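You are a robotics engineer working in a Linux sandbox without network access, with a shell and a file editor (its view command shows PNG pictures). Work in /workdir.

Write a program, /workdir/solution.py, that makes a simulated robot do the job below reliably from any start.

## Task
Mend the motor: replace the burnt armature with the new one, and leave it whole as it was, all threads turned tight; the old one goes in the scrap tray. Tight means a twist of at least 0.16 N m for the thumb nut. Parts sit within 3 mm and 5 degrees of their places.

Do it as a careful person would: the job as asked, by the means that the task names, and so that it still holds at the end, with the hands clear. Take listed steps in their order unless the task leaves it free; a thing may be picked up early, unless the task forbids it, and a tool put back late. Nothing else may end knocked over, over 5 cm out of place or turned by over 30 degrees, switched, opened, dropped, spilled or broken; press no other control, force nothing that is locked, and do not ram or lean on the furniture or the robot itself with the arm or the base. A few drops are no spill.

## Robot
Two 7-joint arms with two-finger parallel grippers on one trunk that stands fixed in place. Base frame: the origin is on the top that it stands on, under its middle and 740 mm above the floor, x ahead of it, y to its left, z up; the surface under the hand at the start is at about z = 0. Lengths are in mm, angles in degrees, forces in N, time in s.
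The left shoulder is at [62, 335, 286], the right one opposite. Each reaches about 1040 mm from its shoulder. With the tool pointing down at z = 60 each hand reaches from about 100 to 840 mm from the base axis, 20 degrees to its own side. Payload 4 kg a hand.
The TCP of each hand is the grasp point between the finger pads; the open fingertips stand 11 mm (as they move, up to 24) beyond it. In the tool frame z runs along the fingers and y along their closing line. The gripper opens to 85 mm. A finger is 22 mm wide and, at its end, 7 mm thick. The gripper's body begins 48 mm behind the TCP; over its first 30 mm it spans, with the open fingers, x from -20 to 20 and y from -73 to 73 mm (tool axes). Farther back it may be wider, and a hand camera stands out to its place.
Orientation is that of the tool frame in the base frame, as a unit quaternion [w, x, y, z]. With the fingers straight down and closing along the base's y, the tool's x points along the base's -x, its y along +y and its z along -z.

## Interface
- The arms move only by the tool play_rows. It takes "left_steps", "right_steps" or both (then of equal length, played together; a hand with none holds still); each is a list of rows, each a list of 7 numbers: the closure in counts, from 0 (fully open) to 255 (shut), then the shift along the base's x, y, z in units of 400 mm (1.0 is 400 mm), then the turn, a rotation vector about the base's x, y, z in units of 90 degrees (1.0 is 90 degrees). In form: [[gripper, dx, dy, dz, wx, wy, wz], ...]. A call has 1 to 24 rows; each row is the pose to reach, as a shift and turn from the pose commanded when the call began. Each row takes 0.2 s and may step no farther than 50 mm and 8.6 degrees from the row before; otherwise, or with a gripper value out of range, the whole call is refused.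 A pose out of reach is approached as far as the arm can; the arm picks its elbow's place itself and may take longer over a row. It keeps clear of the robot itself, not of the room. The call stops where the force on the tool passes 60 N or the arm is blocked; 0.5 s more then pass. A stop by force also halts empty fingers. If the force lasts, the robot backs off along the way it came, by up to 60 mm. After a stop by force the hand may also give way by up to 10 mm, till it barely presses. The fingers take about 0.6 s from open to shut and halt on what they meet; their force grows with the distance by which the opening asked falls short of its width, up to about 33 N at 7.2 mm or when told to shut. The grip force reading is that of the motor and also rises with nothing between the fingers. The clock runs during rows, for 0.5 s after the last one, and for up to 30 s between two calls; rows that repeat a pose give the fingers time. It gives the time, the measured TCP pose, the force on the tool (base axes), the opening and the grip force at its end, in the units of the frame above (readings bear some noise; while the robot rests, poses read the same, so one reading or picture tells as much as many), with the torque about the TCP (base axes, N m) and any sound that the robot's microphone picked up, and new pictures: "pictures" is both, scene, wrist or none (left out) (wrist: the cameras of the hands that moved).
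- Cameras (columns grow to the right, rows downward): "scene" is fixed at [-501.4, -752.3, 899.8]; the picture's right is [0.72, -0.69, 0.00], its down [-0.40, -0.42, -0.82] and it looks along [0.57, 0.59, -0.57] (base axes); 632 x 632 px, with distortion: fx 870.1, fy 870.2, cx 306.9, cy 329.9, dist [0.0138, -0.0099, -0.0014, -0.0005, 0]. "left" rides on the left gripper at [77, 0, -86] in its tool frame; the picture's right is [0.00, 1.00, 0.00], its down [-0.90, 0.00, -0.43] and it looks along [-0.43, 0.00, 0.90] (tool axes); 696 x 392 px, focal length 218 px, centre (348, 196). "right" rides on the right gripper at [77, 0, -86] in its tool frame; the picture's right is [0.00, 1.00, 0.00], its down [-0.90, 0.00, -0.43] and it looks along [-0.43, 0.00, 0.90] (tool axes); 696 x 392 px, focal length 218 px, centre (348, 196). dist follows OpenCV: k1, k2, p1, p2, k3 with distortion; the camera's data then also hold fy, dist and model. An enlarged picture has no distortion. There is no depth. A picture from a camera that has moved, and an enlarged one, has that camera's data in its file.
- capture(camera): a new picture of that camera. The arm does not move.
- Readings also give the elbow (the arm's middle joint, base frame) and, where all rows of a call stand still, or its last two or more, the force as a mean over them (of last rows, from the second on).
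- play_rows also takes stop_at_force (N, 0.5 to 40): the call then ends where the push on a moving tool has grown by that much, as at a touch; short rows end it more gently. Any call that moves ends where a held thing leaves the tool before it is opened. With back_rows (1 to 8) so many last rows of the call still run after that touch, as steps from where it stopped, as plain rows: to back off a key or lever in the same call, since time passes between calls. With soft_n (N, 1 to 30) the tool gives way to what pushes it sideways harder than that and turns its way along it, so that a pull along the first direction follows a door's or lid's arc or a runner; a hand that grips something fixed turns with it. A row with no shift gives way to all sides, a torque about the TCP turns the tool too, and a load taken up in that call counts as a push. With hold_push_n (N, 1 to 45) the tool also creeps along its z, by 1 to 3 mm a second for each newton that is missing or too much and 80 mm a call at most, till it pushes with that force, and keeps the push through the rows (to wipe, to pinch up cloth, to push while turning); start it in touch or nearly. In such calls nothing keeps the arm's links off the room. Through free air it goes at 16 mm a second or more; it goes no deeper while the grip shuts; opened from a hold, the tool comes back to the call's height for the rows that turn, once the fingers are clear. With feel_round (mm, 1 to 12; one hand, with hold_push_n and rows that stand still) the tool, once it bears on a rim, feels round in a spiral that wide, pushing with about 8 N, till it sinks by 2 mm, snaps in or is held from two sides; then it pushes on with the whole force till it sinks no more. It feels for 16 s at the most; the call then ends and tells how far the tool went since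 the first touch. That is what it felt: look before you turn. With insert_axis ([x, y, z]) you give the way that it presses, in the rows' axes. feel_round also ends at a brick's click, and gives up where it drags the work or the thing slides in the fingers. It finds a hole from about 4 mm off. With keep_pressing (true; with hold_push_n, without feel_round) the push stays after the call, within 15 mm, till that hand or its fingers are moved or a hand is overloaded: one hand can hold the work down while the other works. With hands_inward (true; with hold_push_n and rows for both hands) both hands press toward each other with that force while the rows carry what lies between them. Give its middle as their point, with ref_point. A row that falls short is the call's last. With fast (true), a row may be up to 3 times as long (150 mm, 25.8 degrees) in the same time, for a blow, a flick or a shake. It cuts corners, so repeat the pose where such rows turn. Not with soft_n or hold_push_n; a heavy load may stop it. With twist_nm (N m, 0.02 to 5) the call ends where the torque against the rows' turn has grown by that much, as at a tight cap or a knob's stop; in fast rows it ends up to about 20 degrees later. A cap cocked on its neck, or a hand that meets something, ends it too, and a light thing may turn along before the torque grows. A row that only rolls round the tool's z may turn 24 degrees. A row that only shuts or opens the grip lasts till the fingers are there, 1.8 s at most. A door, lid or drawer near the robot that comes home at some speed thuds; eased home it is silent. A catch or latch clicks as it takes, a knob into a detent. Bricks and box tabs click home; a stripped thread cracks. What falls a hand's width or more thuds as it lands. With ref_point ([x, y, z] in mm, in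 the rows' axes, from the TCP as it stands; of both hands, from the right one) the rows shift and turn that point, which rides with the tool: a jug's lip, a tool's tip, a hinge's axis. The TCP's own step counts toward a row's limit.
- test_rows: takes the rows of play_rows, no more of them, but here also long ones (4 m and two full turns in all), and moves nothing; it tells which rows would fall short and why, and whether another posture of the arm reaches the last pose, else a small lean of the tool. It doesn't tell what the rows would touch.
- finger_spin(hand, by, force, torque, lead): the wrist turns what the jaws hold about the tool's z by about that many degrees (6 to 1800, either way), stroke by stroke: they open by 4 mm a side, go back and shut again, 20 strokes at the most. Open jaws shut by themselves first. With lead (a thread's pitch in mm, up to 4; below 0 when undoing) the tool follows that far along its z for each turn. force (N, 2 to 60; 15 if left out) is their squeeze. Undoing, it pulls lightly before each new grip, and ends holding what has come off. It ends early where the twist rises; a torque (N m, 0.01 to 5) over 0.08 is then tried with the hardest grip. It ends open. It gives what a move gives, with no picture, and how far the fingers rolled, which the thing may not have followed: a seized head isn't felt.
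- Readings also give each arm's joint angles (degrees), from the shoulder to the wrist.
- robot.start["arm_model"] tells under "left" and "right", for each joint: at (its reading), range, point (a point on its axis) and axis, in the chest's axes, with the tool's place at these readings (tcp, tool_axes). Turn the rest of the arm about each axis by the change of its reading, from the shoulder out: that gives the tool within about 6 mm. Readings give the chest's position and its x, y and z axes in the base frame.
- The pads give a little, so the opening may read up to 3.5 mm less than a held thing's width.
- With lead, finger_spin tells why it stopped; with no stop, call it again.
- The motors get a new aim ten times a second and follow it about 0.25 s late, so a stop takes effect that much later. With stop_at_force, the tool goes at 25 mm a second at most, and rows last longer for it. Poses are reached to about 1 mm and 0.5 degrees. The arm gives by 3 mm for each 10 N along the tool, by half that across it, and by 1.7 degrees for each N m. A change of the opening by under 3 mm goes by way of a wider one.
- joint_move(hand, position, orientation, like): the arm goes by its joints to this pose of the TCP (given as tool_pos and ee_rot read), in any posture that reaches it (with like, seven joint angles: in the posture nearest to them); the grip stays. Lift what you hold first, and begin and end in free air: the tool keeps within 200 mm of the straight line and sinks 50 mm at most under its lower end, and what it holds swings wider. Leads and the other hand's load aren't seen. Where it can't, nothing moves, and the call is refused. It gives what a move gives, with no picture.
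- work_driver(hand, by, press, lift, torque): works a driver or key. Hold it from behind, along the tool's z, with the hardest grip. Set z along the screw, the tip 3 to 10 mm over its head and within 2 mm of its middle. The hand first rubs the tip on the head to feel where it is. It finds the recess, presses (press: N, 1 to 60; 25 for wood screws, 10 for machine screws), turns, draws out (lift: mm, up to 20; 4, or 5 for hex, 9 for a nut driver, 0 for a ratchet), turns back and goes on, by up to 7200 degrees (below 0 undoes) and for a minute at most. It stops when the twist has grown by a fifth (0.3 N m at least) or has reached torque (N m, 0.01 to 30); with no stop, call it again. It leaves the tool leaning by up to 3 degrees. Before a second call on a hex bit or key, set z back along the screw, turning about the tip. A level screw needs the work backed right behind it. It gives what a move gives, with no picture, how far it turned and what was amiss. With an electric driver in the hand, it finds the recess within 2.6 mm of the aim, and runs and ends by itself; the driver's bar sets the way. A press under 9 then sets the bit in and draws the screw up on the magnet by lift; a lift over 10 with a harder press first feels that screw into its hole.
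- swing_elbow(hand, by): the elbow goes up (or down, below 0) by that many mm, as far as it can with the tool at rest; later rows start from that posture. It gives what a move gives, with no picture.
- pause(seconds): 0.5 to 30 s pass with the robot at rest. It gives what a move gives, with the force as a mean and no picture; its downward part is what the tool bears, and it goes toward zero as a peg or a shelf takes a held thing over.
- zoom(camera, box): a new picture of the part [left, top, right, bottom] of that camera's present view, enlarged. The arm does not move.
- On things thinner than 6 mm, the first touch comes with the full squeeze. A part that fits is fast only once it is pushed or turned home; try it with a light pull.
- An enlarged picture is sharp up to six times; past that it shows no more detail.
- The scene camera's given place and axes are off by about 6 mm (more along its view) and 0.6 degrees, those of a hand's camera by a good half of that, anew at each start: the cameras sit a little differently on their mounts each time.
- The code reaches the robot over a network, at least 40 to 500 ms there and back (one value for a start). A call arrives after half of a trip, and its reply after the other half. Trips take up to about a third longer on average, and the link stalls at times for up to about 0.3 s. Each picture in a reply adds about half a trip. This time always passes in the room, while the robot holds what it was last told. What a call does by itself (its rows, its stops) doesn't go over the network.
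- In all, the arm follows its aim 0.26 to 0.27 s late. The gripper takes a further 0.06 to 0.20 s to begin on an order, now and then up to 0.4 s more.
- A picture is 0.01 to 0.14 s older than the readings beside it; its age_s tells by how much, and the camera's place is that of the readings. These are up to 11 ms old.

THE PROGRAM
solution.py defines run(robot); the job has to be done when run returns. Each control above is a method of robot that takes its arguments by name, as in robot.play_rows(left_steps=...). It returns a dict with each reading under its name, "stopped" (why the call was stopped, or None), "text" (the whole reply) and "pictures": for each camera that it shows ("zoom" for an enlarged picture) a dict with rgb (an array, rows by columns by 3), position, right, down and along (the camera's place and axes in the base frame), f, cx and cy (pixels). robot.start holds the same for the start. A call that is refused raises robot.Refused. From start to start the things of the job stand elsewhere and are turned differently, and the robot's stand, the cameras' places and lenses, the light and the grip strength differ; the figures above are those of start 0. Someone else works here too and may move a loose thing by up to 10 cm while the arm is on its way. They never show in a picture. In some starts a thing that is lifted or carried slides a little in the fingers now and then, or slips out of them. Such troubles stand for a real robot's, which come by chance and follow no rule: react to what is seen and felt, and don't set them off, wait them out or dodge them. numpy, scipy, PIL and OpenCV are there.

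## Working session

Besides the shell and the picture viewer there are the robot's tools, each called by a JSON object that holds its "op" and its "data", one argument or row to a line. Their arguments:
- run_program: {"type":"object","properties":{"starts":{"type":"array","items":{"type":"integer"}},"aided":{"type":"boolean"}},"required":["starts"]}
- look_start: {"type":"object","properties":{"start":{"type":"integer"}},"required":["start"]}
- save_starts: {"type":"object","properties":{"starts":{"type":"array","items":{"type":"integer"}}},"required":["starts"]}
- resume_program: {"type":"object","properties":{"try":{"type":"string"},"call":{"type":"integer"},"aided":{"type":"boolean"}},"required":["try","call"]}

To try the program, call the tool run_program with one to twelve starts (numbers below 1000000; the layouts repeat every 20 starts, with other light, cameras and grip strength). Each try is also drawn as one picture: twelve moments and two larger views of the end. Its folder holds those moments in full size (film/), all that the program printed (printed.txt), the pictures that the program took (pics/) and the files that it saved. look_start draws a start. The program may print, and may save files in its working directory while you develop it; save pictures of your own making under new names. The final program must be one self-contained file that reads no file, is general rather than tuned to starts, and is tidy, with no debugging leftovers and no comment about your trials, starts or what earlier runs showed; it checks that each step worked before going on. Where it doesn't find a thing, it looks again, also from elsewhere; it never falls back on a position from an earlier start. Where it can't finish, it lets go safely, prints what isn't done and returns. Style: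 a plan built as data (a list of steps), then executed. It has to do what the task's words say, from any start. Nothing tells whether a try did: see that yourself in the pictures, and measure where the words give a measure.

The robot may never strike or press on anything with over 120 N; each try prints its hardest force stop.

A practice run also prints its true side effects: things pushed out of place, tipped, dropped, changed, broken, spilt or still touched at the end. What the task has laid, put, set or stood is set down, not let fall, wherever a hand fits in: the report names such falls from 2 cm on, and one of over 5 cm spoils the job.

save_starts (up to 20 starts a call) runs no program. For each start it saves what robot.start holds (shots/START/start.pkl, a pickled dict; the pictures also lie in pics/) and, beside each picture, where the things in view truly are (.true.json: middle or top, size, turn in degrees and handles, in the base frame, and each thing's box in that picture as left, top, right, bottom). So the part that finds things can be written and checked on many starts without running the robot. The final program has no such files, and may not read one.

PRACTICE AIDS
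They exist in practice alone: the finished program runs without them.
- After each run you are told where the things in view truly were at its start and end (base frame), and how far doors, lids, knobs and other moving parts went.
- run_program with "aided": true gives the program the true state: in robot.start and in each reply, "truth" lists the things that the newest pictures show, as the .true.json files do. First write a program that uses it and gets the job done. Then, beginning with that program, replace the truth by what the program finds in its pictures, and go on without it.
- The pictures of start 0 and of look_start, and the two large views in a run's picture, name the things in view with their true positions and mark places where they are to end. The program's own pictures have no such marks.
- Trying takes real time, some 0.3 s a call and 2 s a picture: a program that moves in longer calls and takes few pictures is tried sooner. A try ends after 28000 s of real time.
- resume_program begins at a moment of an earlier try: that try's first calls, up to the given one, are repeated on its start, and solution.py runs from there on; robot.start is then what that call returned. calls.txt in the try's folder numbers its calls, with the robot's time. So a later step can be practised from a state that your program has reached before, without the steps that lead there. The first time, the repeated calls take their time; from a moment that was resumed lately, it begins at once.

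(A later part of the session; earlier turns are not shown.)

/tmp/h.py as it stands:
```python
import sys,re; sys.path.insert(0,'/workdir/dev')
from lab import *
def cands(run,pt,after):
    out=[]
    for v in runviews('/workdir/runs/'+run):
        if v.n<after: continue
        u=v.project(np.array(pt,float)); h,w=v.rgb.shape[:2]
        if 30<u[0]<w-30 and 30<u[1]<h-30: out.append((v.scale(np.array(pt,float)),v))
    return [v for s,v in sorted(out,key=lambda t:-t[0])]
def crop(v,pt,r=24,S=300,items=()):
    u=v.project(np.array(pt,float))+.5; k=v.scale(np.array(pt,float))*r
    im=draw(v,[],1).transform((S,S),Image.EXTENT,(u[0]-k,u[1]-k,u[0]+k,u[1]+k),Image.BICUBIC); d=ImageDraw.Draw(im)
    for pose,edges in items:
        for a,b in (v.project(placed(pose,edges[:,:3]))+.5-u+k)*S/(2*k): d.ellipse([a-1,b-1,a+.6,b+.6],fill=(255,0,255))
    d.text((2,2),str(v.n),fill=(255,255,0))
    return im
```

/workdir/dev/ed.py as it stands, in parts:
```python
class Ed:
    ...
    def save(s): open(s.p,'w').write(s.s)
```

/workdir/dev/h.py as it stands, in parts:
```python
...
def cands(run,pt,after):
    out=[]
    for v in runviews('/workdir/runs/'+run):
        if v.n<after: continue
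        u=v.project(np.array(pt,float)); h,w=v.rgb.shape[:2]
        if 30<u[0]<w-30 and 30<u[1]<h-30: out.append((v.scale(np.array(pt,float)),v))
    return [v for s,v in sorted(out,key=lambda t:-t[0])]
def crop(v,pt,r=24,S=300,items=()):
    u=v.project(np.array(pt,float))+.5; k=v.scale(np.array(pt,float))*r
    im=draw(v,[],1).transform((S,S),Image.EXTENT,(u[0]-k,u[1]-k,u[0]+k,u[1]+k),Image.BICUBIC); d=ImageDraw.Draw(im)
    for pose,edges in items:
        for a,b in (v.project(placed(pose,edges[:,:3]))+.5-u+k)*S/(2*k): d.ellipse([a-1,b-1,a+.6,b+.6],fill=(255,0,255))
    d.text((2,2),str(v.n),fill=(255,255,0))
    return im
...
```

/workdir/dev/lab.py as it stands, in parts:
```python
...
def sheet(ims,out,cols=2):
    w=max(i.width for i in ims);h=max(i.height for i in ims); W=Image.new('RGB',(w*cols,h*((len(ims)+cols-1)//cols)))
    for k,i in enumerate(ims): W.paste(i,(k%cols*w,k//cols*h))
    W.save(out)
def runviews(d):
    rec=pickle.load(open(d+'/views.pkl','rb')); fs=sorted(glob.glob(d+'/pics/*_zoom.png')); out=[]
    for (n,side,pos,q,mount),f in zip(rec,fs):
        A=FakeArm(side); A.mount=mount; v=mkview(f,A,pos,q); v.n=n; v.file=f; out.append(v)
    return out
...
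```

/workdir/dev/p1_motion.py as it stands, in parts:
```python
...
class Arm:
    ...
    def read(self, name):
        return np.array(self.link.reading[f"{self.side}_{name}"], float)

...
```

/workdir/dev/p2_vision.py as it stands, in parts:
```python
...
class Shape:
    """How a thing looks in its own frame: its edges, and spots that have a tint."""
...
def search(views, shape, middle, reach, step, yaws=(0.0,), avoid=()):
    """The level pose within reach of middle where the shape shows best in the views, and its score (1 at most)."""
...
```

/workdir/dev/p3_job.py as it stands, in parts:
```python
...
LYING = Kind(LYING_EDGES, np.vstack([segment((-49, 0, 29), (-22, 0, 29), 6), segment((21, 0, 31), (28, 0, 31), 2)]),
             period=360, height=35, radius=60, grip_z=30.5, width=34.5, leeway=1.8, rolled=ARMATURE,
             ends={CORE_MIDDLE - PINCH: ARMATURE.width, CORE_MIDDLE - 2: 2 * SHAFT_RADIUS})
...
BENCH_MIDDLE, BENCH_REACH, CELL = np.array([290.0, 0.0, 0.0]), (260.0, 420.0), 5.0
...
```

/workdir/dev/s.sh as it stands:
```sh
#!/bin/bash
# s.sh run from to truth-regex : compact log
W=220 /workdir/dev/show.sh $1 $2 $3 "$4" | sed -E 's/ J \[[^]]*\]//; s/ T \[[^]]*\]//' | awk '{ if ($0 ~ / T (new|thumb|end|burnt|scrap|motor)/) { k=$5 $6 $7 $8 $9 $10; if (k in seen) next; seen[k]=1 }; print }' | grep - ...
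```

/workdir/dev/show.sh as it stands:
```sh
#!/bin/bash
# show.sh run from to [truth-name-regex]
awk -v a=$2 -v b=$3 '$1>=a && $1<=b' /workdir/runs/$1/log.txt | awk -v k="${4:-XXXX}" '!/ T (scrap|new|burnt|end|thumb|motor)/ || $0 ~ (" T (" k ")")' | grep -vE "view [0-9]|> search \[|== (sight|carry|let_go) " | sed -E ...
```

View /workdir/runs/043_start110/film.png

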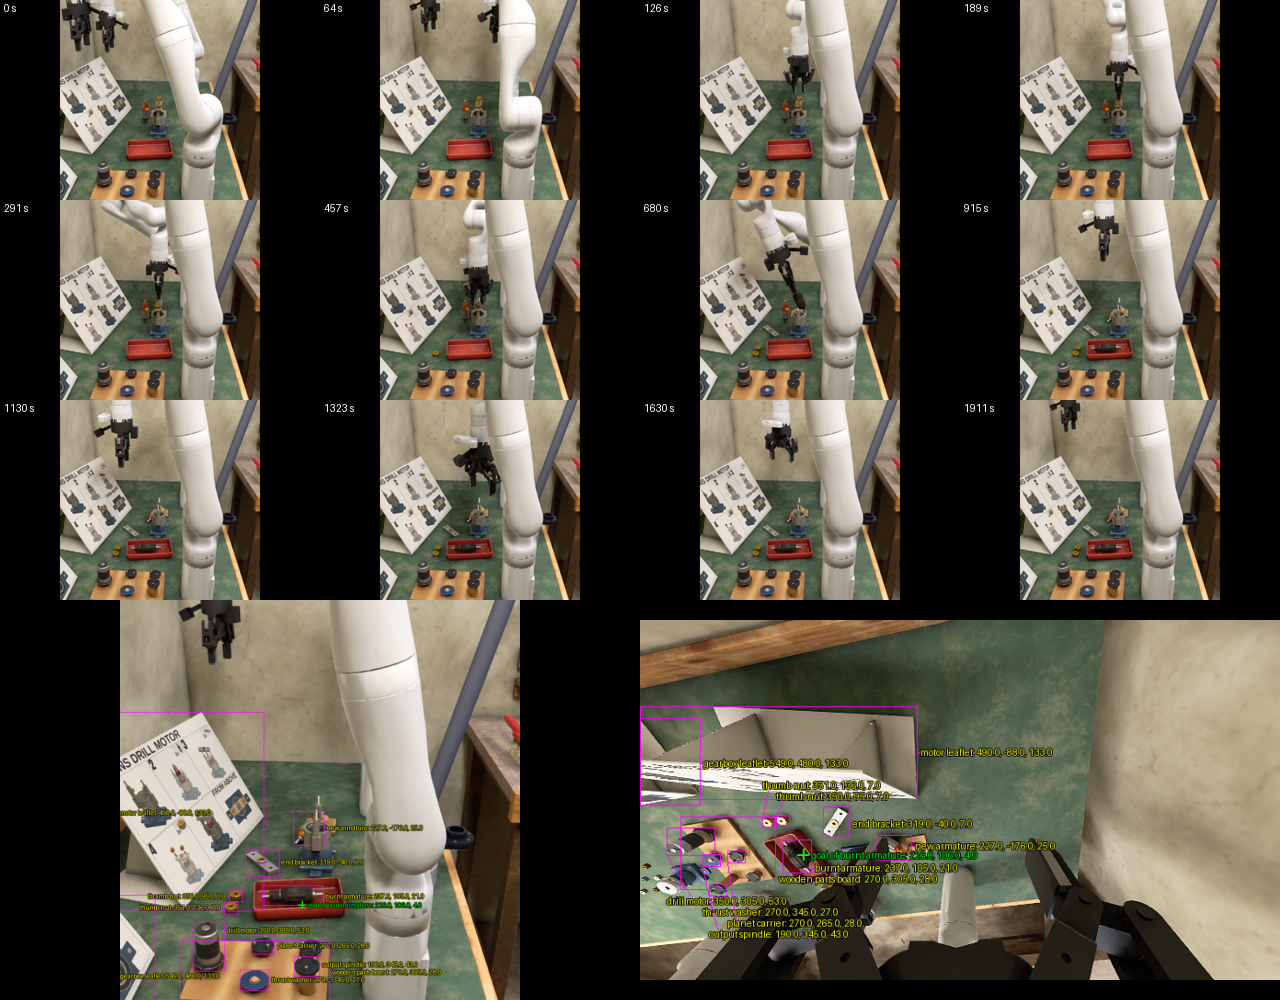

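```bash
cd /workdir; dev/s.sh 043_start110 273 330 "new arm" | head -120
```

```text
 273 713.1 T new armature [264, -124, 59] 1.0 0
 273 713.1 > refine [[227.45, 114.02, 4, 188, 0, 0], 0.28]
 273 713.1 > refine [[229.68, 103.68, 4, 187.94, 0, 0], 0.78]
 273 713.1 > askew ARMATURE [245.3, 112.3, 3.2, 181.1, 4.3, 3.6] 0.33
 273 713.1 > askew LYING [228.3, 101.4, 6.8, 187.1, -3, 9.4] 0.78
 273 713.1 > refine [[227.31, 114.26, 4, 188, 0, 0], 0.38]
 273 713.1 > refine [[227.28, 113.75, 4, 188, 0, 0], 0.13]
 273 713.1 > refine [[230.06, 103.84, 4, 187.94, 0, 0], 0.82]
 273 713.1 > refine [[229.41, 103.51, 4, 187.94, 0, 0], 0.61]
 273 713.1 > refine [[228.8, 101.44, 6.8, 187.11, -3.04, 9.4], 0.73]
 273 713.1 > refine [[227.99, 101.35, 6.8, 187.11, -3.04, 9.4], 0.8]
 273 713.1 found burnt armature LYING [229.7, 103.7, 4, 187.9, 0, 0]
 273 713.1 #### STEP put the new armature in
 273 713.1 == seat ['new armature']
 273 713.1 == best_grip ['new armature', '']
 274 718.5 r 18 [263.7, -124.5, 189.6] F [0.4, -0.6, -0.4] gap 38.4 0.1 
 275 718.5 > refine [[264.24, -124.01, 0, 0, 0, 0], 0.88]
 276 719.9 r 1 [264.9, -124.1, 190.7] F [0.3, 0.3, 0.5] gap 38.4 0.1 
 276 719.9 == descend ['right', 'new armature', '']
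 277 722.7 r 10 6.0 [264.4, -123.8, 149.8] F [-0.7, 1.4, 1] gap 38.4 0.1 
 278 722.7 > refine [[264.19, -123.74, 0, 0, 0, 0], 0.88]
 278 722.7 == descend ['right', 'new armature', '']
 279 725.9 r 10 6.0 [264.3, -123.6, 111.9] F [0.1, 0.2, -0.2] gap 38.4 0.1 
 280 725.9 > refine [[263.97, -123.56, 0, 0, 0, 0], 0.88]
 281 727.5 r 1 [264.5, -123.6, 112.3] F [1, -0.2, -0.1] gap 26.4 0.0 
 281 727.5 == shut_on ['right', 'new armature']
 282 728.9 r 1 [264.5, -123.6, 112.3] F [0.4, 0, -0.4] gap 23.0 41.0 
 282 728.9 == lift ['right', 'new armature', '']
 283 730.9 r 7 [264.1, -123.7, 235] F [0, -0.5, -0.4] gap 0.0 32.5 stopped in row 7 (right hand): the held thing left the tool; the commanded pose is 
 283 730.9 T new armature [227, -176, 25] -18.0 70
 283 730.9 !! lift Setback('what the right hand held has slipped out')
 283 730.9 == recover []
 284 732.3 r 1 [263.9, -123.9, 234.5] F [0.6, -0.4, 0.7] gap 35.1 0.0 
 284 732.3 == find ['new armature']
 285 733.5 r 2 [263.2, -124.1, 298.8] F [-0.2, 0.2, 0.3] gap 35.1 0.1 
 286 734.9 r 3 [263.7, -123.6, 298.9] F [-0.5, 0.2, 0.3] gap 85.3 0.1 
 288 738.3 r 11 [264.2, -123.8, 299.4] F [0.2, -1.5, -0.2] gap 85.3 0.0 
 289 738.3 > refine [[271.8, -123.41, 0, 0, 0, 0], 0.15]
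 289 738.3 > refine [[266.26, -133.76, 0, 51.76, 0, 0], 0.33]
 289 738.3 > askew ARMATURE [318, -141.3, 12.3, 13.3, -27.5, -17.5] 0.27
 289 738.3 > askew LYING [246.4, -155.3, 4.2, 56, 33.1, 1.8] 0.37
 289 738.3 > refine [[271.97, -123.42, 0, 0, 0, 0], 0.15]
 289 738.3 > refine [[271.77, -123.05, 0, 0, 0, 0], 0.13]
 289 738.3 > refine [[265.1, -135.58, 0, 51.76, 0, 0], 0.43]
 289 738.3 > refine [[265.64, -134.32, 0, 51.76, 0, 0], 0.28]
 289 738.3 > refine [[245.53, -155.2, 4.16, 55.97, 33.13, 1.79], 0.41]
 289 738.3 > refine [[246.53, -154.9, 4.16, 55.97, 33.13, 1.79], 0.3]
 290 740.7 r 3 [263.2, -124.7, 379.8] F [0, 0.2, -0.7] gap 85.3 0.1 
 291 743.5 joint r 0 [464, -401.6, 379.4] F [1, 0.4, 0] gap 85.3 0.0 
 292 746.1 r 9 [308.4, -249.3, 340.9] F [0.5, 0.1, -0.5] gap 85.3 0.1 
 294 748.9 r 8 [252.6, -49.2, 340.5] F [0.7, -0.3, -0.4] gap 85.3 0.1 
 296 751.7 r 7 [253.6, 149.3, 340.7] F [0.2, 0.4, 0.3] gap 85.3 0.0 
 298 764.6 r 8 [130, 211.2, 299.3] F [-0.3, 0.7, -0.4] gap 85.3 0.0 
 300 768.0 r 11 [276.2, 171.1, 299.6] F [1, 0.4, 1.1] gap 85.3 0.1 
 301 768.0 > refine [[247.93, 325.32, 0, 0, 0, 0], 0.12]
 301 768.0 > refine [[231.13, 324.37, 0, -1.31, 0, 0], 0.22]
 301 768.0 > askew ARMATURE [223.7, 257, 62.8, 3.6, 13.1, -32.4] 0.19
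 301 768.0 > askew LYING [230.3, 319.7, -10.3, -2, 4.3, -24.1] 0.34
 301 768.0 > refine [[247.98, 325.3, 0, 0, 0, 0], 0.17]
 301 768.0 > refine [[246.72, 325.04, 0, 0, 0, 0], 0.1]
 301 768.0 > refine [[231.25, 323.87, 0, -1.31, 0, 0], 0.3]
 301 768.0 > refine [[234.48, 325.49, 0, -1.31, 0, 0], 0.31]
 301 768.0 > refine [[223.69, 256.95, 62.83, 3.57, 13.12, -32.45], 0.27]
 301 768.0 > refine [[223.73, 256.89, 62.83, 3.57, 13.12, -32.45], 0.08]
 302 770.1 r 1 [275.8, 171.2, 299.8] F [0.2, 1.1, -0.1] gap 85.3 0.2 
 303 773.1 r 11 [179.1, 188.6, 300.6] F [0.5, 0, 0.8] gap 85.3 0.1 
 305 776.4 r 11 [257.5, 165.6, 300.2] F [0.1, 0.5, -0.2] gap 85.3 0.0 
 306 776.4 > refine [[226.78, 245.09, 0, 177, 0, 0], 0.15]
 306 776.4 > refine [[230.08, 250.27, 0, 349.9, 0, 0], 0.3]
 306 776.4 > askew ARMATURE [231.1, 295.2, 32.3, 169.5, -4.6, -27.2] 0.18
 306 776.4 > askew LYING [236.4, 255.3, 61.8, 355.6, -2.6, 3.1] 0.38
 306 776.4 > refine [[226.59, 244.45, 0, 177, 0, 0], 0.18]
 306 776.4 > refine [[226.23, 245.04, 0, 177, 0, 0], 0.12]
 306 776.4 > refine [[229.88, 250.23, 0, 349.9, 0, 0], 0.24]
 306 776.4 > refine [[230.08, 250.19, 0, 349.9, 0, 0], 0.32]
 306 776.4 > refine [[230.76, 295.07, 32.33, 169.46, -4.65, -27.16], 0.2]
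 306 776.4 > refine [[231.33, 295.76, 32.33, 169.46, -4.65, -27.16], 0.18]
 306 776.4 > refine [[235.78, 254.74, 61.8, 355.56, -2.58, 3.15], 0.41]
 306 776.4 > refine [[236.69, 255.45, 61.8, 355.56, -2.58, 3.15], 0.41]
 307 781.7 r 18 [312.3, -204.2, 299.5] F [-0.9, 0.6, -0.7] gap 85.3 0.0 
 309 785.2 r 11 [279.7, -150.8, 300.4] F [-0.6, 1.1, 0.3] gap 85.3 0.1 
 310 785.2 > refine [[250.44, -207, 0, 0, 0, 0], 0.28]
 310 785.2 > refine [[242.59, -203.29, 0, 35.16, 0, 0], 0.28]
 310 785.2 > askew ARMATURE [253.4, -207.8, 9.3, -79.1, -2.4, 0.9] 0.39
 310 785.2 > askew LYING [227.5, -216.4, -4.5, 41.3, 20.3, -0.2] 0.33
 310 785.2 > refine [[249.32, -206.06, 0, 0, 0, 0], 0.43]
 310 785.2 > refine [[249.55, -207.8, 0, 0, 0, 0], 0.23]
 310 785.2 > refine [[242.97, -203.62, 0, 35.16, 0, 0], 0.3]
 310 785.2 > refine [[242.62, -203.39, 0, 35.16, 0, 0], 0.27]
 310 785.2 > refine [[253.62, -208.26, 9.32, -79.12, -2.37, 0.87], 0.43]
 310 785.2 > refine [[252.58, -207.58, 9.32, -79.12, -2.37, 0.87], 0.25]
 310 785.2 > refine [[227.19, -216.74, -4.47, 41.35, 20.26, -0.15], 0.34]
 310 785.2 > refine [[228.01, -215.93, -4.47, 41.35, 20.26, -0.15], 0.31]
 311 789.7 r 14 [229.4, 189.9, 340.1] F [-0.2, -0.3, -0.1] gap 85.3 0.1 
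 313 792.3 r 7 [320.1, 29.1, 340.2] F [1.2, -0.5, -0.3] gap 85.3 0.1 
 315 794.8 r 7 [330.4, -140.2, 339.9] F [0.2, 0.2, 0.1] gap 85.3 0.0 
 317 797.4 r 7 [340.8, -329.6, 340.2] F [-0.3, 0.3, -0.1] gap 85.3 0.1 
 319 813.8 r 24 [175.1, 186.7, 302.2] F [0.6, 0.1, -0.3] gap 85.3 0.1 
 320 815.4 r 4 [130, 211.3, 299.7] F [0.2, 0, 0.4] gap 85.3 0.0 
 322 818.8 r 11 [276.4, 171.2, 299.9] F [0.4, 0.3, 0.1] gap 85.3 0.1 
 323 818.8 > refine [[248.16, 324.86, 0, 0, 0, 0], 0.12]
 323 818.8 > refine [[232.21, 323.53, 0, -0.6, 0, 0], 0.19]
 323 818.8 > askew ARMATURE [226.3, 260, 62, 4.9, 11.7, -30] 0.2
 323 818.8 > askew LYING [227.7, 320.6, -18.7, -0.8, 7.9, -23.2] 0.34
 323 818.8 > refine [[247.75, 325.75, 0, 0, 0, 0], 0.18]
 323 818.8 > refine [[247, 325, 0, 0, 0, 0], 0.08]
 323 818.8 > refine [[231.47, 323.39, 0, -0.6, 0, 0], 0.31]
 323 818.8 > refine [[234.81, 324.53, 0, -0.6, 0, 0], 0.32]
 323 818.8 > refine [[226.21, 260.08, 62.03, 4.87, 11.71, -30.04], 0.27]
 323 818.8 > refine [[226.53, 259.15, 62.03, 4.87, 11.71, -30.04], 0.12]
 324 820.9 r 1 [276.2, 171.3, 299.7] F [-0.1, -0.4, 0.2] gap 85.3 0.1 
 325 823.8 r 11 [182.3, 187.5, 300.3] F [-0.1, 0.3, -0.8] gap 85.3 0.1 
 327 827.2 r 11 [261.2, 163.3, 299.7] F [0.1, -0.2, 0.2] gap 85.3 0.1 
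 328 827.2 > refine [[241.79, 247.77, 0, -180, 0, 0], 0.15]
 328 827.2 > refine [[230.53, 250.43, 0, -9.65, 0, 0], 0.32]
 328 827.2 > askew ARMATURE [227, 170, 93.3, -186, -6.5, 47.6] 0.2
 328 827.2 > askew LYING [231.5, 257.5, -6.1, -8.8, -5, 27.7] 0.37
 328 827.2 > refine [[241.58, 247.72, 0, -180, 0, 0], 0.13]
 328 827.2 > refine [[241.8, 247.85, 0, -180, 0, 0], 0.18]
 328 827.2 > refine [[230.29, 250.67, 0, -9.65, 0, 0], 0.27]
```

```bash
cd /workdir; cat > /tmp/b.py <<'EOF'
exec(open('/workdir/dev/h.py').read())
vs=cands('043_start110',(227,-176,25),284)
print([(v.n) for v in vs[:12]])
ims=[crop(v,(227,-176,25),90,400) for v in vs[:6]]
W=Image.new('RGB',(1200,800))
for i,im in enumerate(ims): W.paste(im,(i%3*400,i//3*400))
W.save('/tmp/o.png')
EOF
python3 /tmp/b.py
```

```text
[287, 742, 440, 666, 593, 363, 517, 289, 442, 595, 744, 519]
```

View /tmp/o.png

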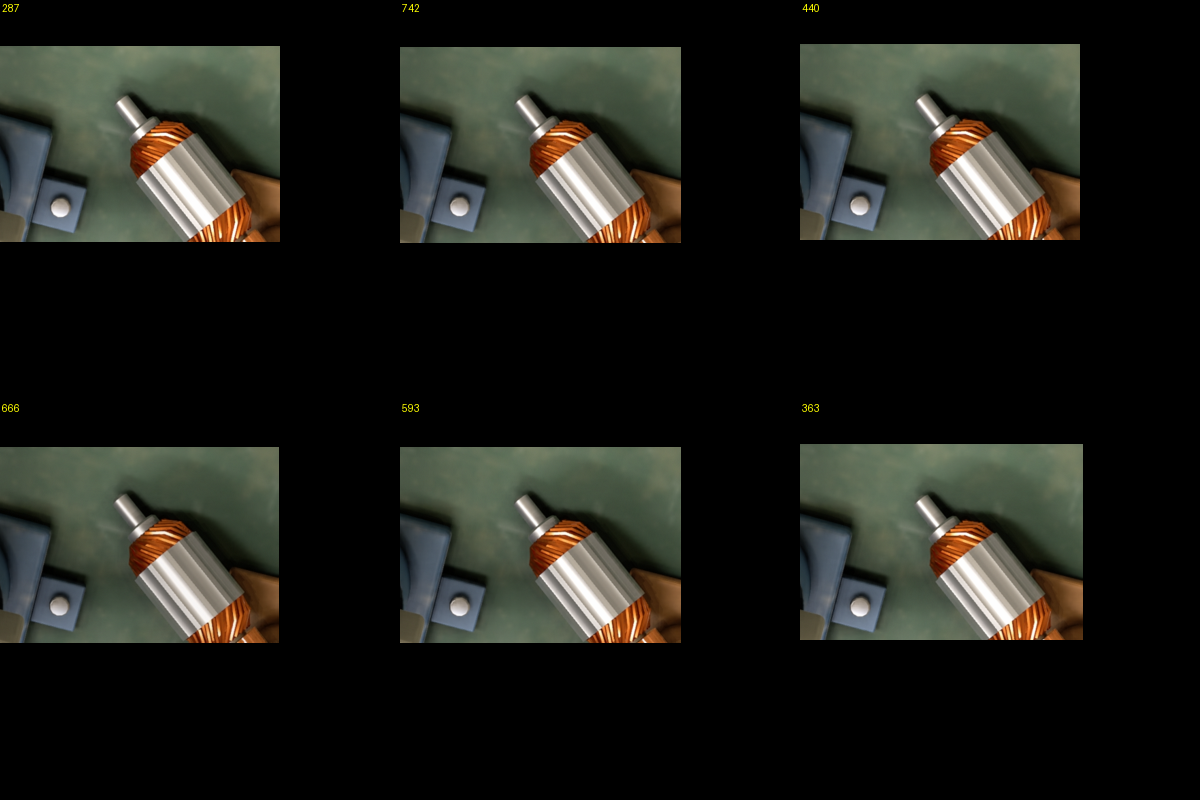

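```bash
cd /workdir; dev/s.sh 043_start114 358 386 "thumb" | grep -v "refine\|askew" | head -70
```

```text
 358 814.0 r 1 [321, 185.1, 27.8] F [-0.2, -0.1, -0.2] gap 27.5 0.1 
 358 814.0 T thumb nut [345, -270, 7] -77.0 0
 358 814.0 T thumb nut [320, 185, 7] -1.0 0
 358 814.0 == shut_on ['right', 'first nut']
 359 815.0 r 1 [321, 185, 27.8] F [-0.8, 0.3, -0.3] gap 24.0 37.0 
 359 815.0 T thumb nut [321, 185, 7] -2.0 1
 359 815.0 == lift ['right', 'first nut', '']
 359 815.0 ## SLIP ('first nut', np.False_) [321, 185.1, 143.7]
 360 818.2 r 9 [321.2, 184.5, 190.7] F [-0.1, 0.6, 0.2] gap 0.0 29.5 ['heard: thud']
 360 818.2 T thumb nut [300, 243, 7] -4.0 0
 360 818.2 !! lift Setback('the first nut has slipped out of the fingers')
 360 818.2 == recover []
 361 821.2 r 1 [321.2, 184.5, 190.6] F [-0.8, -0.3, -0.2] gap 34.8 0.1 
 361 821.2 == find ['first nut']
 362 822.4 r 3 [321.7, 185.4, 300.4] F [0.5, 0.6, -0.5] gap 34.8 0.0 
 363 823.9 r 2 [272.5, 154.4, 300.1] F [0.4, 0.1, -0.2] gap 85.1 0.0 
 365 826.8 r 11 [324.3, 127.2, 300.3] F [0.1, -0.5, 0] gap 85.1 0.0 
 367 828.6 r 4 [299.5, 86, 380.9] F [0.2, -0.1, -0.7] gap 85.1 0.0 
 368 832.4 joint r 0 [464.1, -401.5, 380.6] F [1.5, 0.7, 0.2] gap 85.1 0.0 
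 369 834.8 r 9 [309.3, -249.3, 339.2] F [-0.2, 0.1, -0.5] gap 85.1 0.0 
 371 837.2 r 8 [252.7, -49, 339.5] F [0.4, -0.2, -0.4] gap 85.1 0.1 
 373 839.3 r 7 [252.6, 151, 338.8] F [-0.4, 0.2, 0.6] gap 85.1 0.0 
 375 849.1 r 7 [226.6, 166.9, 300] F [-0.1, -0.3, 0.3] gap 85.1 0.0 
 377 852.0 r 11 [256.5, 156.3, 300.3] F [-0.9, 0.2, 0.5] gap 85.1 0.1 
 379 855.1 r 9 [113.7, 206.2, 300.2] F [-0.6, -1.1, -0.1] gap 85.1 0.2 
 381 858.0 r 11 [231, 180.3, 299.9] F [-0.6, 0.6, -0.1] gap 85.1 0.0 
 383 859.5 r 1 [230.8, 180.5, 300] F [0.5, -1, -0.4] gap 85.1 0.1 
 384 861.7 r 11 [109.7, 219.2, 299.7] F [-0.4, -0.2, 0.5] gap 85.1 0.1 ['right hand out of reach, approached as far as the arm can: row 8 (row 8: the 
 384 861.7 !! find Setback('the right arm fell short of its aim')
 384 861.7 == recover []
 384 861.7 == find ['first nut']
 385 862.5 r 1 [109.9, 219.1, 299.9] F [-0.7, 0, 0.9] gap 85.1 0.1 
 386 864.3 r 6 [272.2, 153, 300] F [-0.7, 0.1, 0.2] gap 85.1 0.1 
```

```bash
cd /workdir; dev/s.sh 043_start115 391 440 "end br" | grep -v "refine\|askew" | head -90; cat > /tmp/b.py <<'EOF'
exec(open('/workdir/dev/h.py').read())
vs=[v for v in cands('043_start115',(270,54,13),380) ]
vs=sorted(vs,key=lambda v:v.n)
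print([(v.n) for v in vs])
ims=[crop(v,(270,54,13),90,400) for v in vs[:6]]
W=Image.new('RGB',(1200,800))
for i,im in enumerate(ims): W.paste(im,(i%3*400,i//3*400))
W.save('/tmp/o.png')
EOF
python3 /tmp/b.py
```

```text
 391 904.2 T end bracket [270, 54, 13] -61.0 90
 391 904.2 #### STEP put the end bracket on
 391 904.2 == seat ['end bracket']
 391 904.2 == roll_over ['end bracket']
 391 904.2 == best_grip ['end bracket', '']
 391 904.2 == best_grip ['end bracket', '']
 392 910.1 r 24 [264.9, 35.4, 191.5] F [-0.9, 0.6, 0.4] gap 28.0 0.0 
 393 911.6 r 4 [270.2, 34, 190.7] F [1, 0.3, -0.1] gap 28.0 0.2 
 395 912.7 r 1 [276.4, 44.7, 189.7] F [0.2, 0.5, 0.7] gap 28.0 0.0 
 395 912.7 == descend ['right', 'end bracket', '']
 396 918.2 r 24 6.0 [275.3, 44.8, 94.2] F [0, -0.2, 0.2] gap 28.0 0.0 
 397 920.7 r 9 6.0 [275.3, 44.6, 58.4] F [-0.3, -0.4, -0.6] gap 28.0 0.0 
 398 920.7 == descend ['right', 'end bracket', '']
 399 922.5 r 8 6.0 [276.3, 44.1, 51.4] F [-0.3, -0.8, 2] gap 28.0 0.0 stopped in row 4 (right hand): the force on the tool changed by as much as was a
 399 922.5 !! descend Setback('the hand met something at the end bracket')
 399 922.5 == recover []
 400 923.8 r 1 [279.5, 44.4, 51.2] F [4.2, 0.8, 1.5] gap 39.1 0.1 
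 401 927.3 r 14 [274.6, 44.2, 190.6] F [0.1, 0.8, -0.1] gap 39.0 0.1 
 401 927.3 == seat ['end bracket']
 401 927.3 == roll_over ['end bracket']
 401 927.3 == best_grip ['end bracket', '']
 401 927.3 == best_grip ['end bracket', '']
 402 928.5 r 2 [290.1, 17, 189.9] F [-0.1, -0.6, 0.9] gap 26.1 0.0 
 404 929.7 r 1 [287, 22.6, 188.8] F [-0.4, -0.1, 0.1] gap 26.1 0.0 
 404 929.7 == descend ['right', 'end bracket', '']
 405 935.2 r 24 6.0 [287.1, 22.9, 93.6] F [-1.3, -0.3, -0.4] gap 26.1 0.0 
 406 937.7 r 9 6.0 [285.6, 23.2, 56.5] F [0.3, 0.1, 0] gap 26.1 0.1 
 407 937.7 == descend ['right', 'end bracket', '']
 408 939.5 r 8 6.0 [285.6, 23.2, 51.7] F [0.1, -0.4, 0.3] gap 26.1 0.1 stopped in row 4 (right hand): the force on the tool changed by as much as was 
 408 939.5 !! descend Setback('the hand met something at the end bracket')
 408 939.5 == recover []
 409 940.5 r 1 [285.1, 22.2, 51.5] F [0.1, 0.8, -0.3] gap 37.3 0.1 
 410 944.0 r 14 [287, 21.7, 190.1] F [0.4, -0.5, -0.4] gap 37.3 0.1 
 410 944.0 == seat ['end bracket']
 410 944.0 == roll_over ['end bracket']
 410 944.0 == best_grip ['end bracket', '']
 410 944.0 == best_grip ['end bracket', '']
 411 945.4 r 2 [287.7, 22.7, 190.1] F [-0.1, -0.8, 0.3] gap 26.1 0.1 
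 413 946.6 r 1 [288.8, 22.3, 189.9] F [-0.2, -0.5, -0.3] gap 26.1 0.0 
 413 946.6 == descend ['right', 'end bracket', '']
 414 952.1 r 24 6.0 [286.9, 24, 93.1] F [0.5, 0, 0] gap 26.1 0.1 
 415 954.6 r 9 6.0 [287.8, 23.9, 58.5] F [-0.9, 0.1, -0.6] gap 26.1 0.1 
 416 955.5 r 1 [287.1, 23, 58.8] F [0.6, 0.6, 0.1] gap 26.1 0.0 
 417 955.5 == descend ['right', 'end bracket', '']
 418 957.3 r 8 6.0 [285.8, 22, 51.8] F [-0.9, -1.4, 1.8] gap 26.1 0.1 stopped in row 5 (right hand): the force on the tool changed by as much as was a
 418 957.3 !! descend Setback('the hand met something at the end bracket')
 418 957.3 == recover []
 419 958.4 r 1 [285.9, 22.1, 51.7] F [0, 0.3, 0.8] gap 37.3 0.1 
 420 961.9 r 14 [285.8, 22.1, 189.6] F [-0.3, -0.9, -0.1] gap 37.3 0.1 
 420 961.9 == seat ['end bracket']
 420 961.9 == roll_over ['end bracket']
 420 961.9 == best_grip ['end bracket', '']
 420 961.9 == best_grip ['end bracket', '']
 421 963.1 r 2 [268.2, 54.8, 189.4] F [0.1, -0.3, -0.1] gap 28.0 0.1 
 423 964.3 r 1 [269.1, 54.9, 188.4] F [-0.5, -0.2, 0.2] gap 28.0 0.0 
 423 964.3 == descend ['right', 'end bracket', '']
 424 969.8 r 24 6.0 [269.9, 54.5, 93.6] F [0.8, 0.1, -0.8] gap 28.0 0.0 
 425 972.4 r 9 6.0 [268.5, 53.8, 63.9] F [-0.1, -0.1, 0.9] gap 28.0 0.2 stopped in row 9 (right hand): the force on the tool changed by as much as was
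 425 972.4 !! descend Setback('the hand met something at the end bracket')
 425 972.4 == recover []
 426 973.7 r 1 [269.7, 54.7, 64.2] F [1, 0, 0.8] gap 38.9 0.1 
 427 977.0 r 13 [269.7, 55.5, 192.2] F [0, 0, 0.3] gap 39.1 0.0 
 427 977.0 == seat ['end bracket']
 427 977.0 == roll_over ['end bracket']
 427 977.0 == best_grip ['end bracket', '']
 427 977.0 == best_grip ['end bracket', '']
 428 978.2 r 2 [288.1, 22.9, 190.7] F [-0.1, -0.3, 0.2] gap 25.9 0.0 
 430 979.4 r 1 [286.8, 22.9, 190.7] F [0.8, 0.7, -0.4] gap 25.9 0.0 
 430 979.4 == descend ['right', 'end bracket', '']
 431 984.9 r 24 6.0 [286.5, 22.7, 94.2] F [0.4, 0.1, -0.2] gap 25.9 0.1 
 432 987.3 r 9 6.0 [286.2, 23.8, 58.6] F [-0.3, 0.4, 0.1] gap 25.9 0.1 
 433 987.3 == descend ['right', 'end bracket', '']
 434 989.2 r 8 6.0 [286.2, 22.7, 51.9] F [-1, -0.2, 0.6] gap 25.9 0.0 stopped in row 5 (right hand): the force on the tool changed by as much as was a
 434 989.2 !! descend Setback('the hand met something at the end bracket')
 434 989.2 == recover []
 435 990.3 r 1 [286.6, 23.1, 51.7] F [0.1, 0.5, -0.1] gap 37.5 0.0 
 436 993.8 r 14 [287.4, 22.3, 189.3] F [-0.9, 0.3, 0.1] gap 37.5 0.0 
 436 993.8 == seat ['end bracket']
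 436 993.8 == roll_over ['end bracket']
 436 993.8 == best_grip ['end bracket', '']
 436 993.8 == best_grip ['end bracket', '']
 437 995.0 r 2 [268.1, 52.5, 189] F [-1.4, -0.8, -0.6] gap 27.8 0.2 
 439 996.2 r 1 [268.8, 52.9, 190.1] F [-0.7, -0.9, 0.9] gap 27.8 0.0 
 439 996.2 == descend ['right', 'end bracket', '']
 440 1001.7 r 24 6.0 [269.9, 53.5, 94.3] F [-0.6, -0.5, -0.3] gap 27.8 0.1 
[394, 398, 403, 407, 412, 417, 422, 429, 433, 438, 445, 450, 455]
```

View /workdir/runs/043_start115/film.png

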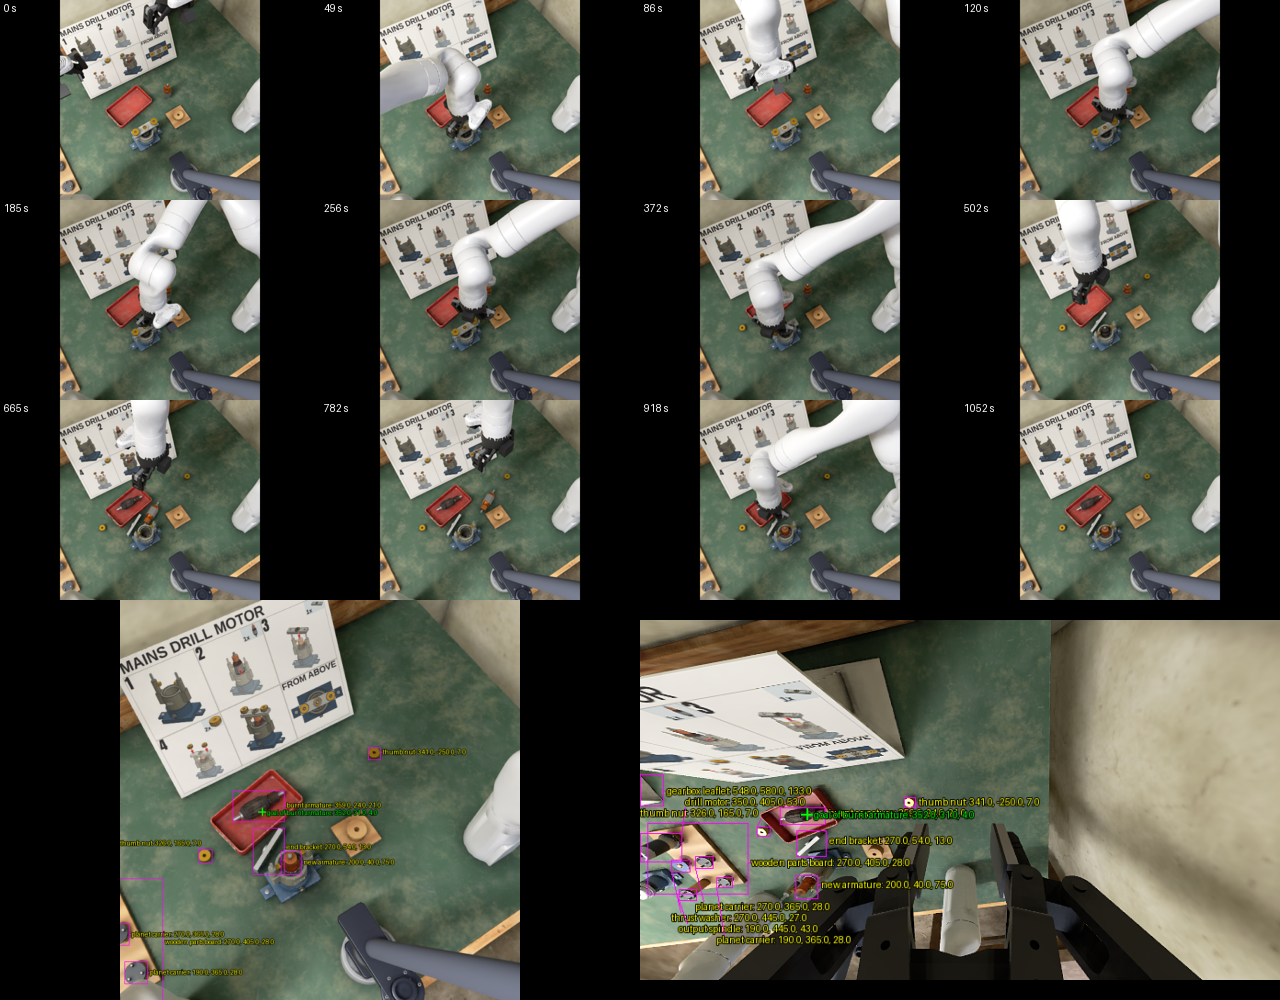

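```bash
cd /workdir; cp dev/p3_job.py dev/p3_043.py; cat dev/lab.py; cat > /tmp/b.py <<'EOF'
exec(open('/workdir/dev/h.py').read())
import time
vs={v.n:v for v in runviews('/workdir/runs/043_start110')}
print(sorted(k for k in vs if 284<k<365))
def pitched(e,p):
    R=Rotation.from_euler('y',p,degrees=True); return np.hstack([R.apply(e[:,:3]),R.apply(e[:,3:])])
for ns in ([293,295,297],[312,314,316,318]):
    V=[vs[n] for n in ns]
    avoid=[]
    for i in range(6):
        p,s=search(V,Shape(LYING.edges,LYING.spots,golden),BENCH_MIDDLE,BENCH_REACH,1.5,np.arange(-180,181,3),avoid); avoid.append(p); print(np.round(p[:4]),round(s,2))
    print('local',search(V,Shape(LYING.edges,LYING.spots,golden),np.array([231,-170,0.]),(15,15),1.5,np.arange(-180,181,3)))
    print('local edges',search(V,Shape(LYING.edges),np.array([231,-170,0.]),(15,15),1.5,np.arange(-180,181,3)))
    for pi in (10,20,-20):
      for z in (0,8):
        print('pitched',pi,z,search(V,Shape(pitched(LYING.edges,pi),pitched(LYING.spots,pi),golden),np.array([231,-170,z]),(25,25),1.5,np.arange(-180,181,3)))
EOF
time python3 /tmp/b.py
```

```text
import json,glob,pickle,sys,os
import numpy as np
from PIL import Image, ImageDraw
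src=''.join(open('/workdir/dev/'+f).read() for f in ('p1_motion.py','p2_vision.py','p3_job.py') if os.path.exists('/workdir/dev/'+f))
exec(compile(src,'/workdir/solution.py','exec'),globals())
NOMINAL=np.r_[77,0,-86,Rotation.from_matrix(np.array([[0,1,0],[-0.9026,0,-0.4305],[-0.4305,0,0.9026]]).T).as_rotvec(degrees=True)]
class FakeArm:
    def __init__(s,side='right'): s.side=side; s.mount=NOMINAL.copy()
def mkview(f,arm,pos=None,quat=None):
    p=loadpic(f)
    if pos is None:
        arm.turn=Rotation.from_matrix(np.array([p[k] for k in('right','down','along')]).T)*Rotation.from_rotvec(NOMINAL[3:],degrees=True).inv()
        arm.pos=np.array(p['position'])-arm.turn.apply(NOMINAL[:3])
    else: arm.pos,arm.turn=np.array(pos),Rotation.from_quat(quat)
    return View(p,arm)
def loadpic(f):
    j=json.load(open(f[:-4]+'.json')); j['rgb']=np.array(Image.open(f).convert('RGB')); return j
def draw(view,items,scale=1):
    im=Image.fromarray(np.clip(view.rgb,0,255).astype(np.uint8)); im=im.resize((int(im.width*scale),int(im.height*scale)),Image.LANCZOS); d=ImageDraw.Draw(im)
    for pose,edges in items:
        for u,v in (view.project(placed(pose,edges[:,:3]))+0.5)*scale: d.ellipse([u-1.2,v-1.2,u+.7,v+.7],fill=(255,0,255))
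    return im
def sheet(ims,out,cols=2):
    w=max(i.width for i in ims);h=max(i.height for i in ims); W=Image.new('RGB',(w*cols,h*((len(ims)+cols-1)//cols)))
    for k,i in enumerate(ims): W.paste(i,(k%cols*w,k//cols*h))
    W.save(out)
def runviews(d):
    rec=pickle.load(open(d+'/views.pkl','rb')); fs=sorted(glob.glob(d+'/pics/*_zoom.png')); out=[]
    for (n,side,pos,q,mount),f in zip(rec,fs):
        A=FakeArm(side); A.mount=mount; v=mkview(f,A,pos,q); v.n=n; v.file=f; out.append(v)
    return out
np.set_printoptions(precision=2,suppress=True,linewidth=170)
def truth(s):
    out={}
    for f in sorted(glob.glob(f'/workdir/shots/{s%20}/pics/*.true.json')):
        j=json.load(open(f))
        for t in (j if isinstance(j,list) else j.get('things',j)): out.setdefault(t['name'],t)
    return out
def scatter(sets,xl,yl,title,S=220):
    im=Image.new('RGB',(S,S),'white'); d=ImageDraw.Draw(im)
    fx=lambda x:(x-xl[0])/(xl[1]-xl[0])*S; fy=lambda y:S-(y-yl[0])/(yl[1]-yl[0])*S
    for g in np.arange(-2,2,.2): d.line([fx(g),0,fx(g),S],fill=(0,0,0) if abs(g)<1e-6 else (215,215,215)); d.line([0,fy(g),S,fy(g)],fill=(0,0,0) if abs(g)<1e-6 else (215,215,215))
    for x,y,c in sets:
        for a,b in zip(x,y):
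            if np.isfinite(a+b): d.point((fx(a),fy(b)),fill=c)
    d.text((2,2),title,fill=(0,0,255)); d.rectangle([0,0,S-1,S-1],outline=(0,0,0)); return im
[287, 289, 293, 295, 297, 299, 301, 304, 306, 308, 310, 312, 314, 316, 318, 321, 323, 326, 328, 331, 333, 336, 338, 340, 342, 344, 346, 348, 351, 353, 355, 357, 359, 361, 363]
[238. 316.   0.   0.] 0.32
[239. 244.   0. 177.] 0.3
[ 242. -174.    0.   66.] 0.29
[311. 246.   0.   3.] 0.26
[ 210. -232.    0. -129.] 0.24
[203. 294.   0. -78.] 0.24
local (array([ 240., -173.,    0.,   69.,    0.,    0.]), 0.28958338499069214)
local edges (array([ 240. , -171.5,    0. ,   69. ,    0. ,    0. ]), 0.3353824019432068)
pitched 10 0 (array([ 237. , -177.5,    0. ,   66. ,    0. ,    0. ]), 0.38062790036201477)
pitched 10 8 (array([ 238.5, -176. ,    8. ,   69. ,    0. ,    0. ]), 0.38833099603652954)
pitched 20 0 (array([ 237., -185.,    0.,   63.,    0.,    0.]), 0.3705429136753082)
pitched 20 8 (array([ 234., -179.,    8.,   66.,    0.,    0.]), 0.39814242720603943)
pitched -20 0 (array([ 223.5, -192.5,    0. ,   93. ,    0. ,    0. ]), 0.19972383975982666)
pitched -20 8 (array([ 219., -194.,    8.,   84.,    0.,    0.]), 0.28982263803482056)
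[238. 318.   0.   0.] 0.29
[ 244.  243.    0. -180.] 0.28
[316. 244.   0.   6.] 0.28
[ 245. -174.    0.   78.] 0.27
[ 210. -230.    0. -138.] 0.25
[200. 314.   0. -75.] 0.22
local (array([ 246. , -174.5,    0. ,   78. ,    0. ,    0. ]), 0.27706393599510193)
local edges (array([ 240. , -171.5,    0. ,   66. ,    0. ,    0. ]), 0.32496050000190735)
pitched 10 0 (array([ 240., -179.,    0.,   66.,    0.,    0.]), 0.31668373942375183)
pitched 10 8 (array([ 237., -173.,    8.,   72.,    0.,    0.]), 0.34047678112983704)
pitched 20 0 (array([ 240. , -186.5,    0. ,   63. ,    0. ,    0. ]), 0.30831339955329895)
pitched 20 8 (array([ 240., -182.,    8.,   66.,    0.,    0.]), 0.32465311884880066)
pitched -20 0 (array([ 235.5, -194. ,    0. ,   63. ,    0. ,    0. ]), 0.2202623188495636)
pitched -20 8 (array([ 220.5, -194. ,    8. ,   84. ,    0. ,    0. ]), 0.20743440091609955)
real	0m48.212s
user	0m47.436s
sys	0m1.171s
```

```bash
cd /workdir; grep -n "along\b\|\.ends\|ends=\|barred\|\.handle\|part\.width\|crowding\|KDTree\|product" dev/p3_job.py | cut -c1-150; cat > /tmp/b.py <<'EOF'
exec(open('/workdir/dev/h.py').read())
vs=[v for v in runviews('/workdir/runs/043_start115') if v.n<40]
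print([v.n for v in vs])
ims=[crop(v,(200,40,10),100,400) for v in vs[:3]]
vs=cands('043_start115',(210,-115,10),0)
ims+=[crop(v,(210,-115,10),60,400) for v in vs[:3]]
sheet(ims,'/tmp/o.png',3)
EOF
python3 /tmp/b.py
```

```text
28:    + [segment((-along, 0.7, radius - 0.2), (-along, 4.5, radius - 0.4), 4)
29:       for along, radius in ((34.5, 17), (69.5, 17), (103.7, 11))]), Y), (CORE_MIDDLE, 0, CORE_RADIUS))
54:    ends: dict = field(default_factory=dict)    # other places along its x to grip it by, with their widths
99:               height=14, radius=50, grip_z=25, width=26, entry=STUD_TOP, push=6, ends={-36: 26, 36: 26})
104:                       ends=BRACKET.ends)
107:                       rolled=BRACKET_ON_END, swerve=-90, ends={-36: 10, 36: 10})
113:             ends={CORE_MIDDLE - PINCH: ARMATURE.width, CORE_MIDDLE - 2: 2 * SHAFT_RADIUS})
128:    along: float = 0.0          # where along its x it is gripped
129:    barred: list = field(default_factory=list)      # (along, heading) of grips at which the hand met something
148:        return self.kind.ends.get(self.along, self.kind.width)
157:        return placed(self.pose, [self.along, 0, self.kind.grip_z - PAD_MIDDLE]) + PAD_MIDDLE * UP
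171:        self.kind, self.pose, self.lost, self.barred = kind, pose, False, []
183:    height, back = max((along * cos + radius * sin, pivot + along * sin - radius * cos)
184:                       for along, radius, pivot in rims)
205:def crowding(obstacles, point, turn, kind, along=0.0):
208:    pad = kind.ends.get(along, kind.width) / 2 + 8
234:        for part, along, z in seats:
235:            part.home = pose_at(placed(pose, [along, 0, z]), pose[YAW])
442:    def grips(self, arm, part, foot, headings, leans=(0.0,), along=0.0):
445:        return [(sum(crowding(obstacles, point, tool_turn(heading, lean), part.kind, along) for lean in leans)
457:        """The cost, heading, arm and place along the part of the best grip on it.
462:        ends = part.kind.ends if part.on_bench and leans != TIPPING else {}
464:        for arm, along in product((self.right, self.left), (0.0, *ends)):
465:            for cost, heading in self.grips(arm, part, placed(part.pose, [along, 0, 0]), headings, leans, along):
466:                cost += 4 * bool(along) + sum(20 for place, way in part.barred
467:                                              if place == along and abs(wrap(heading - way, 180)) < 40)
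472:                choices.append((cost, heading, arm, along))
477:        _, heading, arm, part.along = self.best_grip(part, leans)
481:        arm.opening = part.width + 16
482:        arm.travel(at_height(part.handle, HOVER), heading)
485:        arm.go(at_height(part.handle, HOVER), turn=turned(twist) * arm.aim_turn)
490:            part.barred.append((part.along, arm.heading))
495:        if abs(arm.gap - part.width) > 3:
503:        arm.align(part.handle, 1.5)
505:        self.descend(arm, part, part.handle[Z])
506:        if not part.along:
508:        arm.align(part.handle)
509:        arm.grip(part.width + 4)
519:            if part.on_bench and (part.along or part.askew):
527:        """Draws a gripped part along the bench, the way that keeps it farthest from other things."""
528:        obstacles, outline = KDTree(self.bench.obstacles(part)), placed(part.pose, part.kind.edges[:, :3])
535:        self.let_go(arm, part, pose_at(part.pose[:3] + arm.pos - part.handle, part.pose[YAW]))
558:        arm.grip(part.width + 12)
559:        part.holder, part.pose, part.barred = None, pose, []
722:                    cost = sum(crowding(obstacles, point, tool_turn(heading, lean), ARMATURE) for point in points)
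[6, 8, 10, 15, 17, 19, 21, 23, 27, 29, 31, 33, 35, 39]
```

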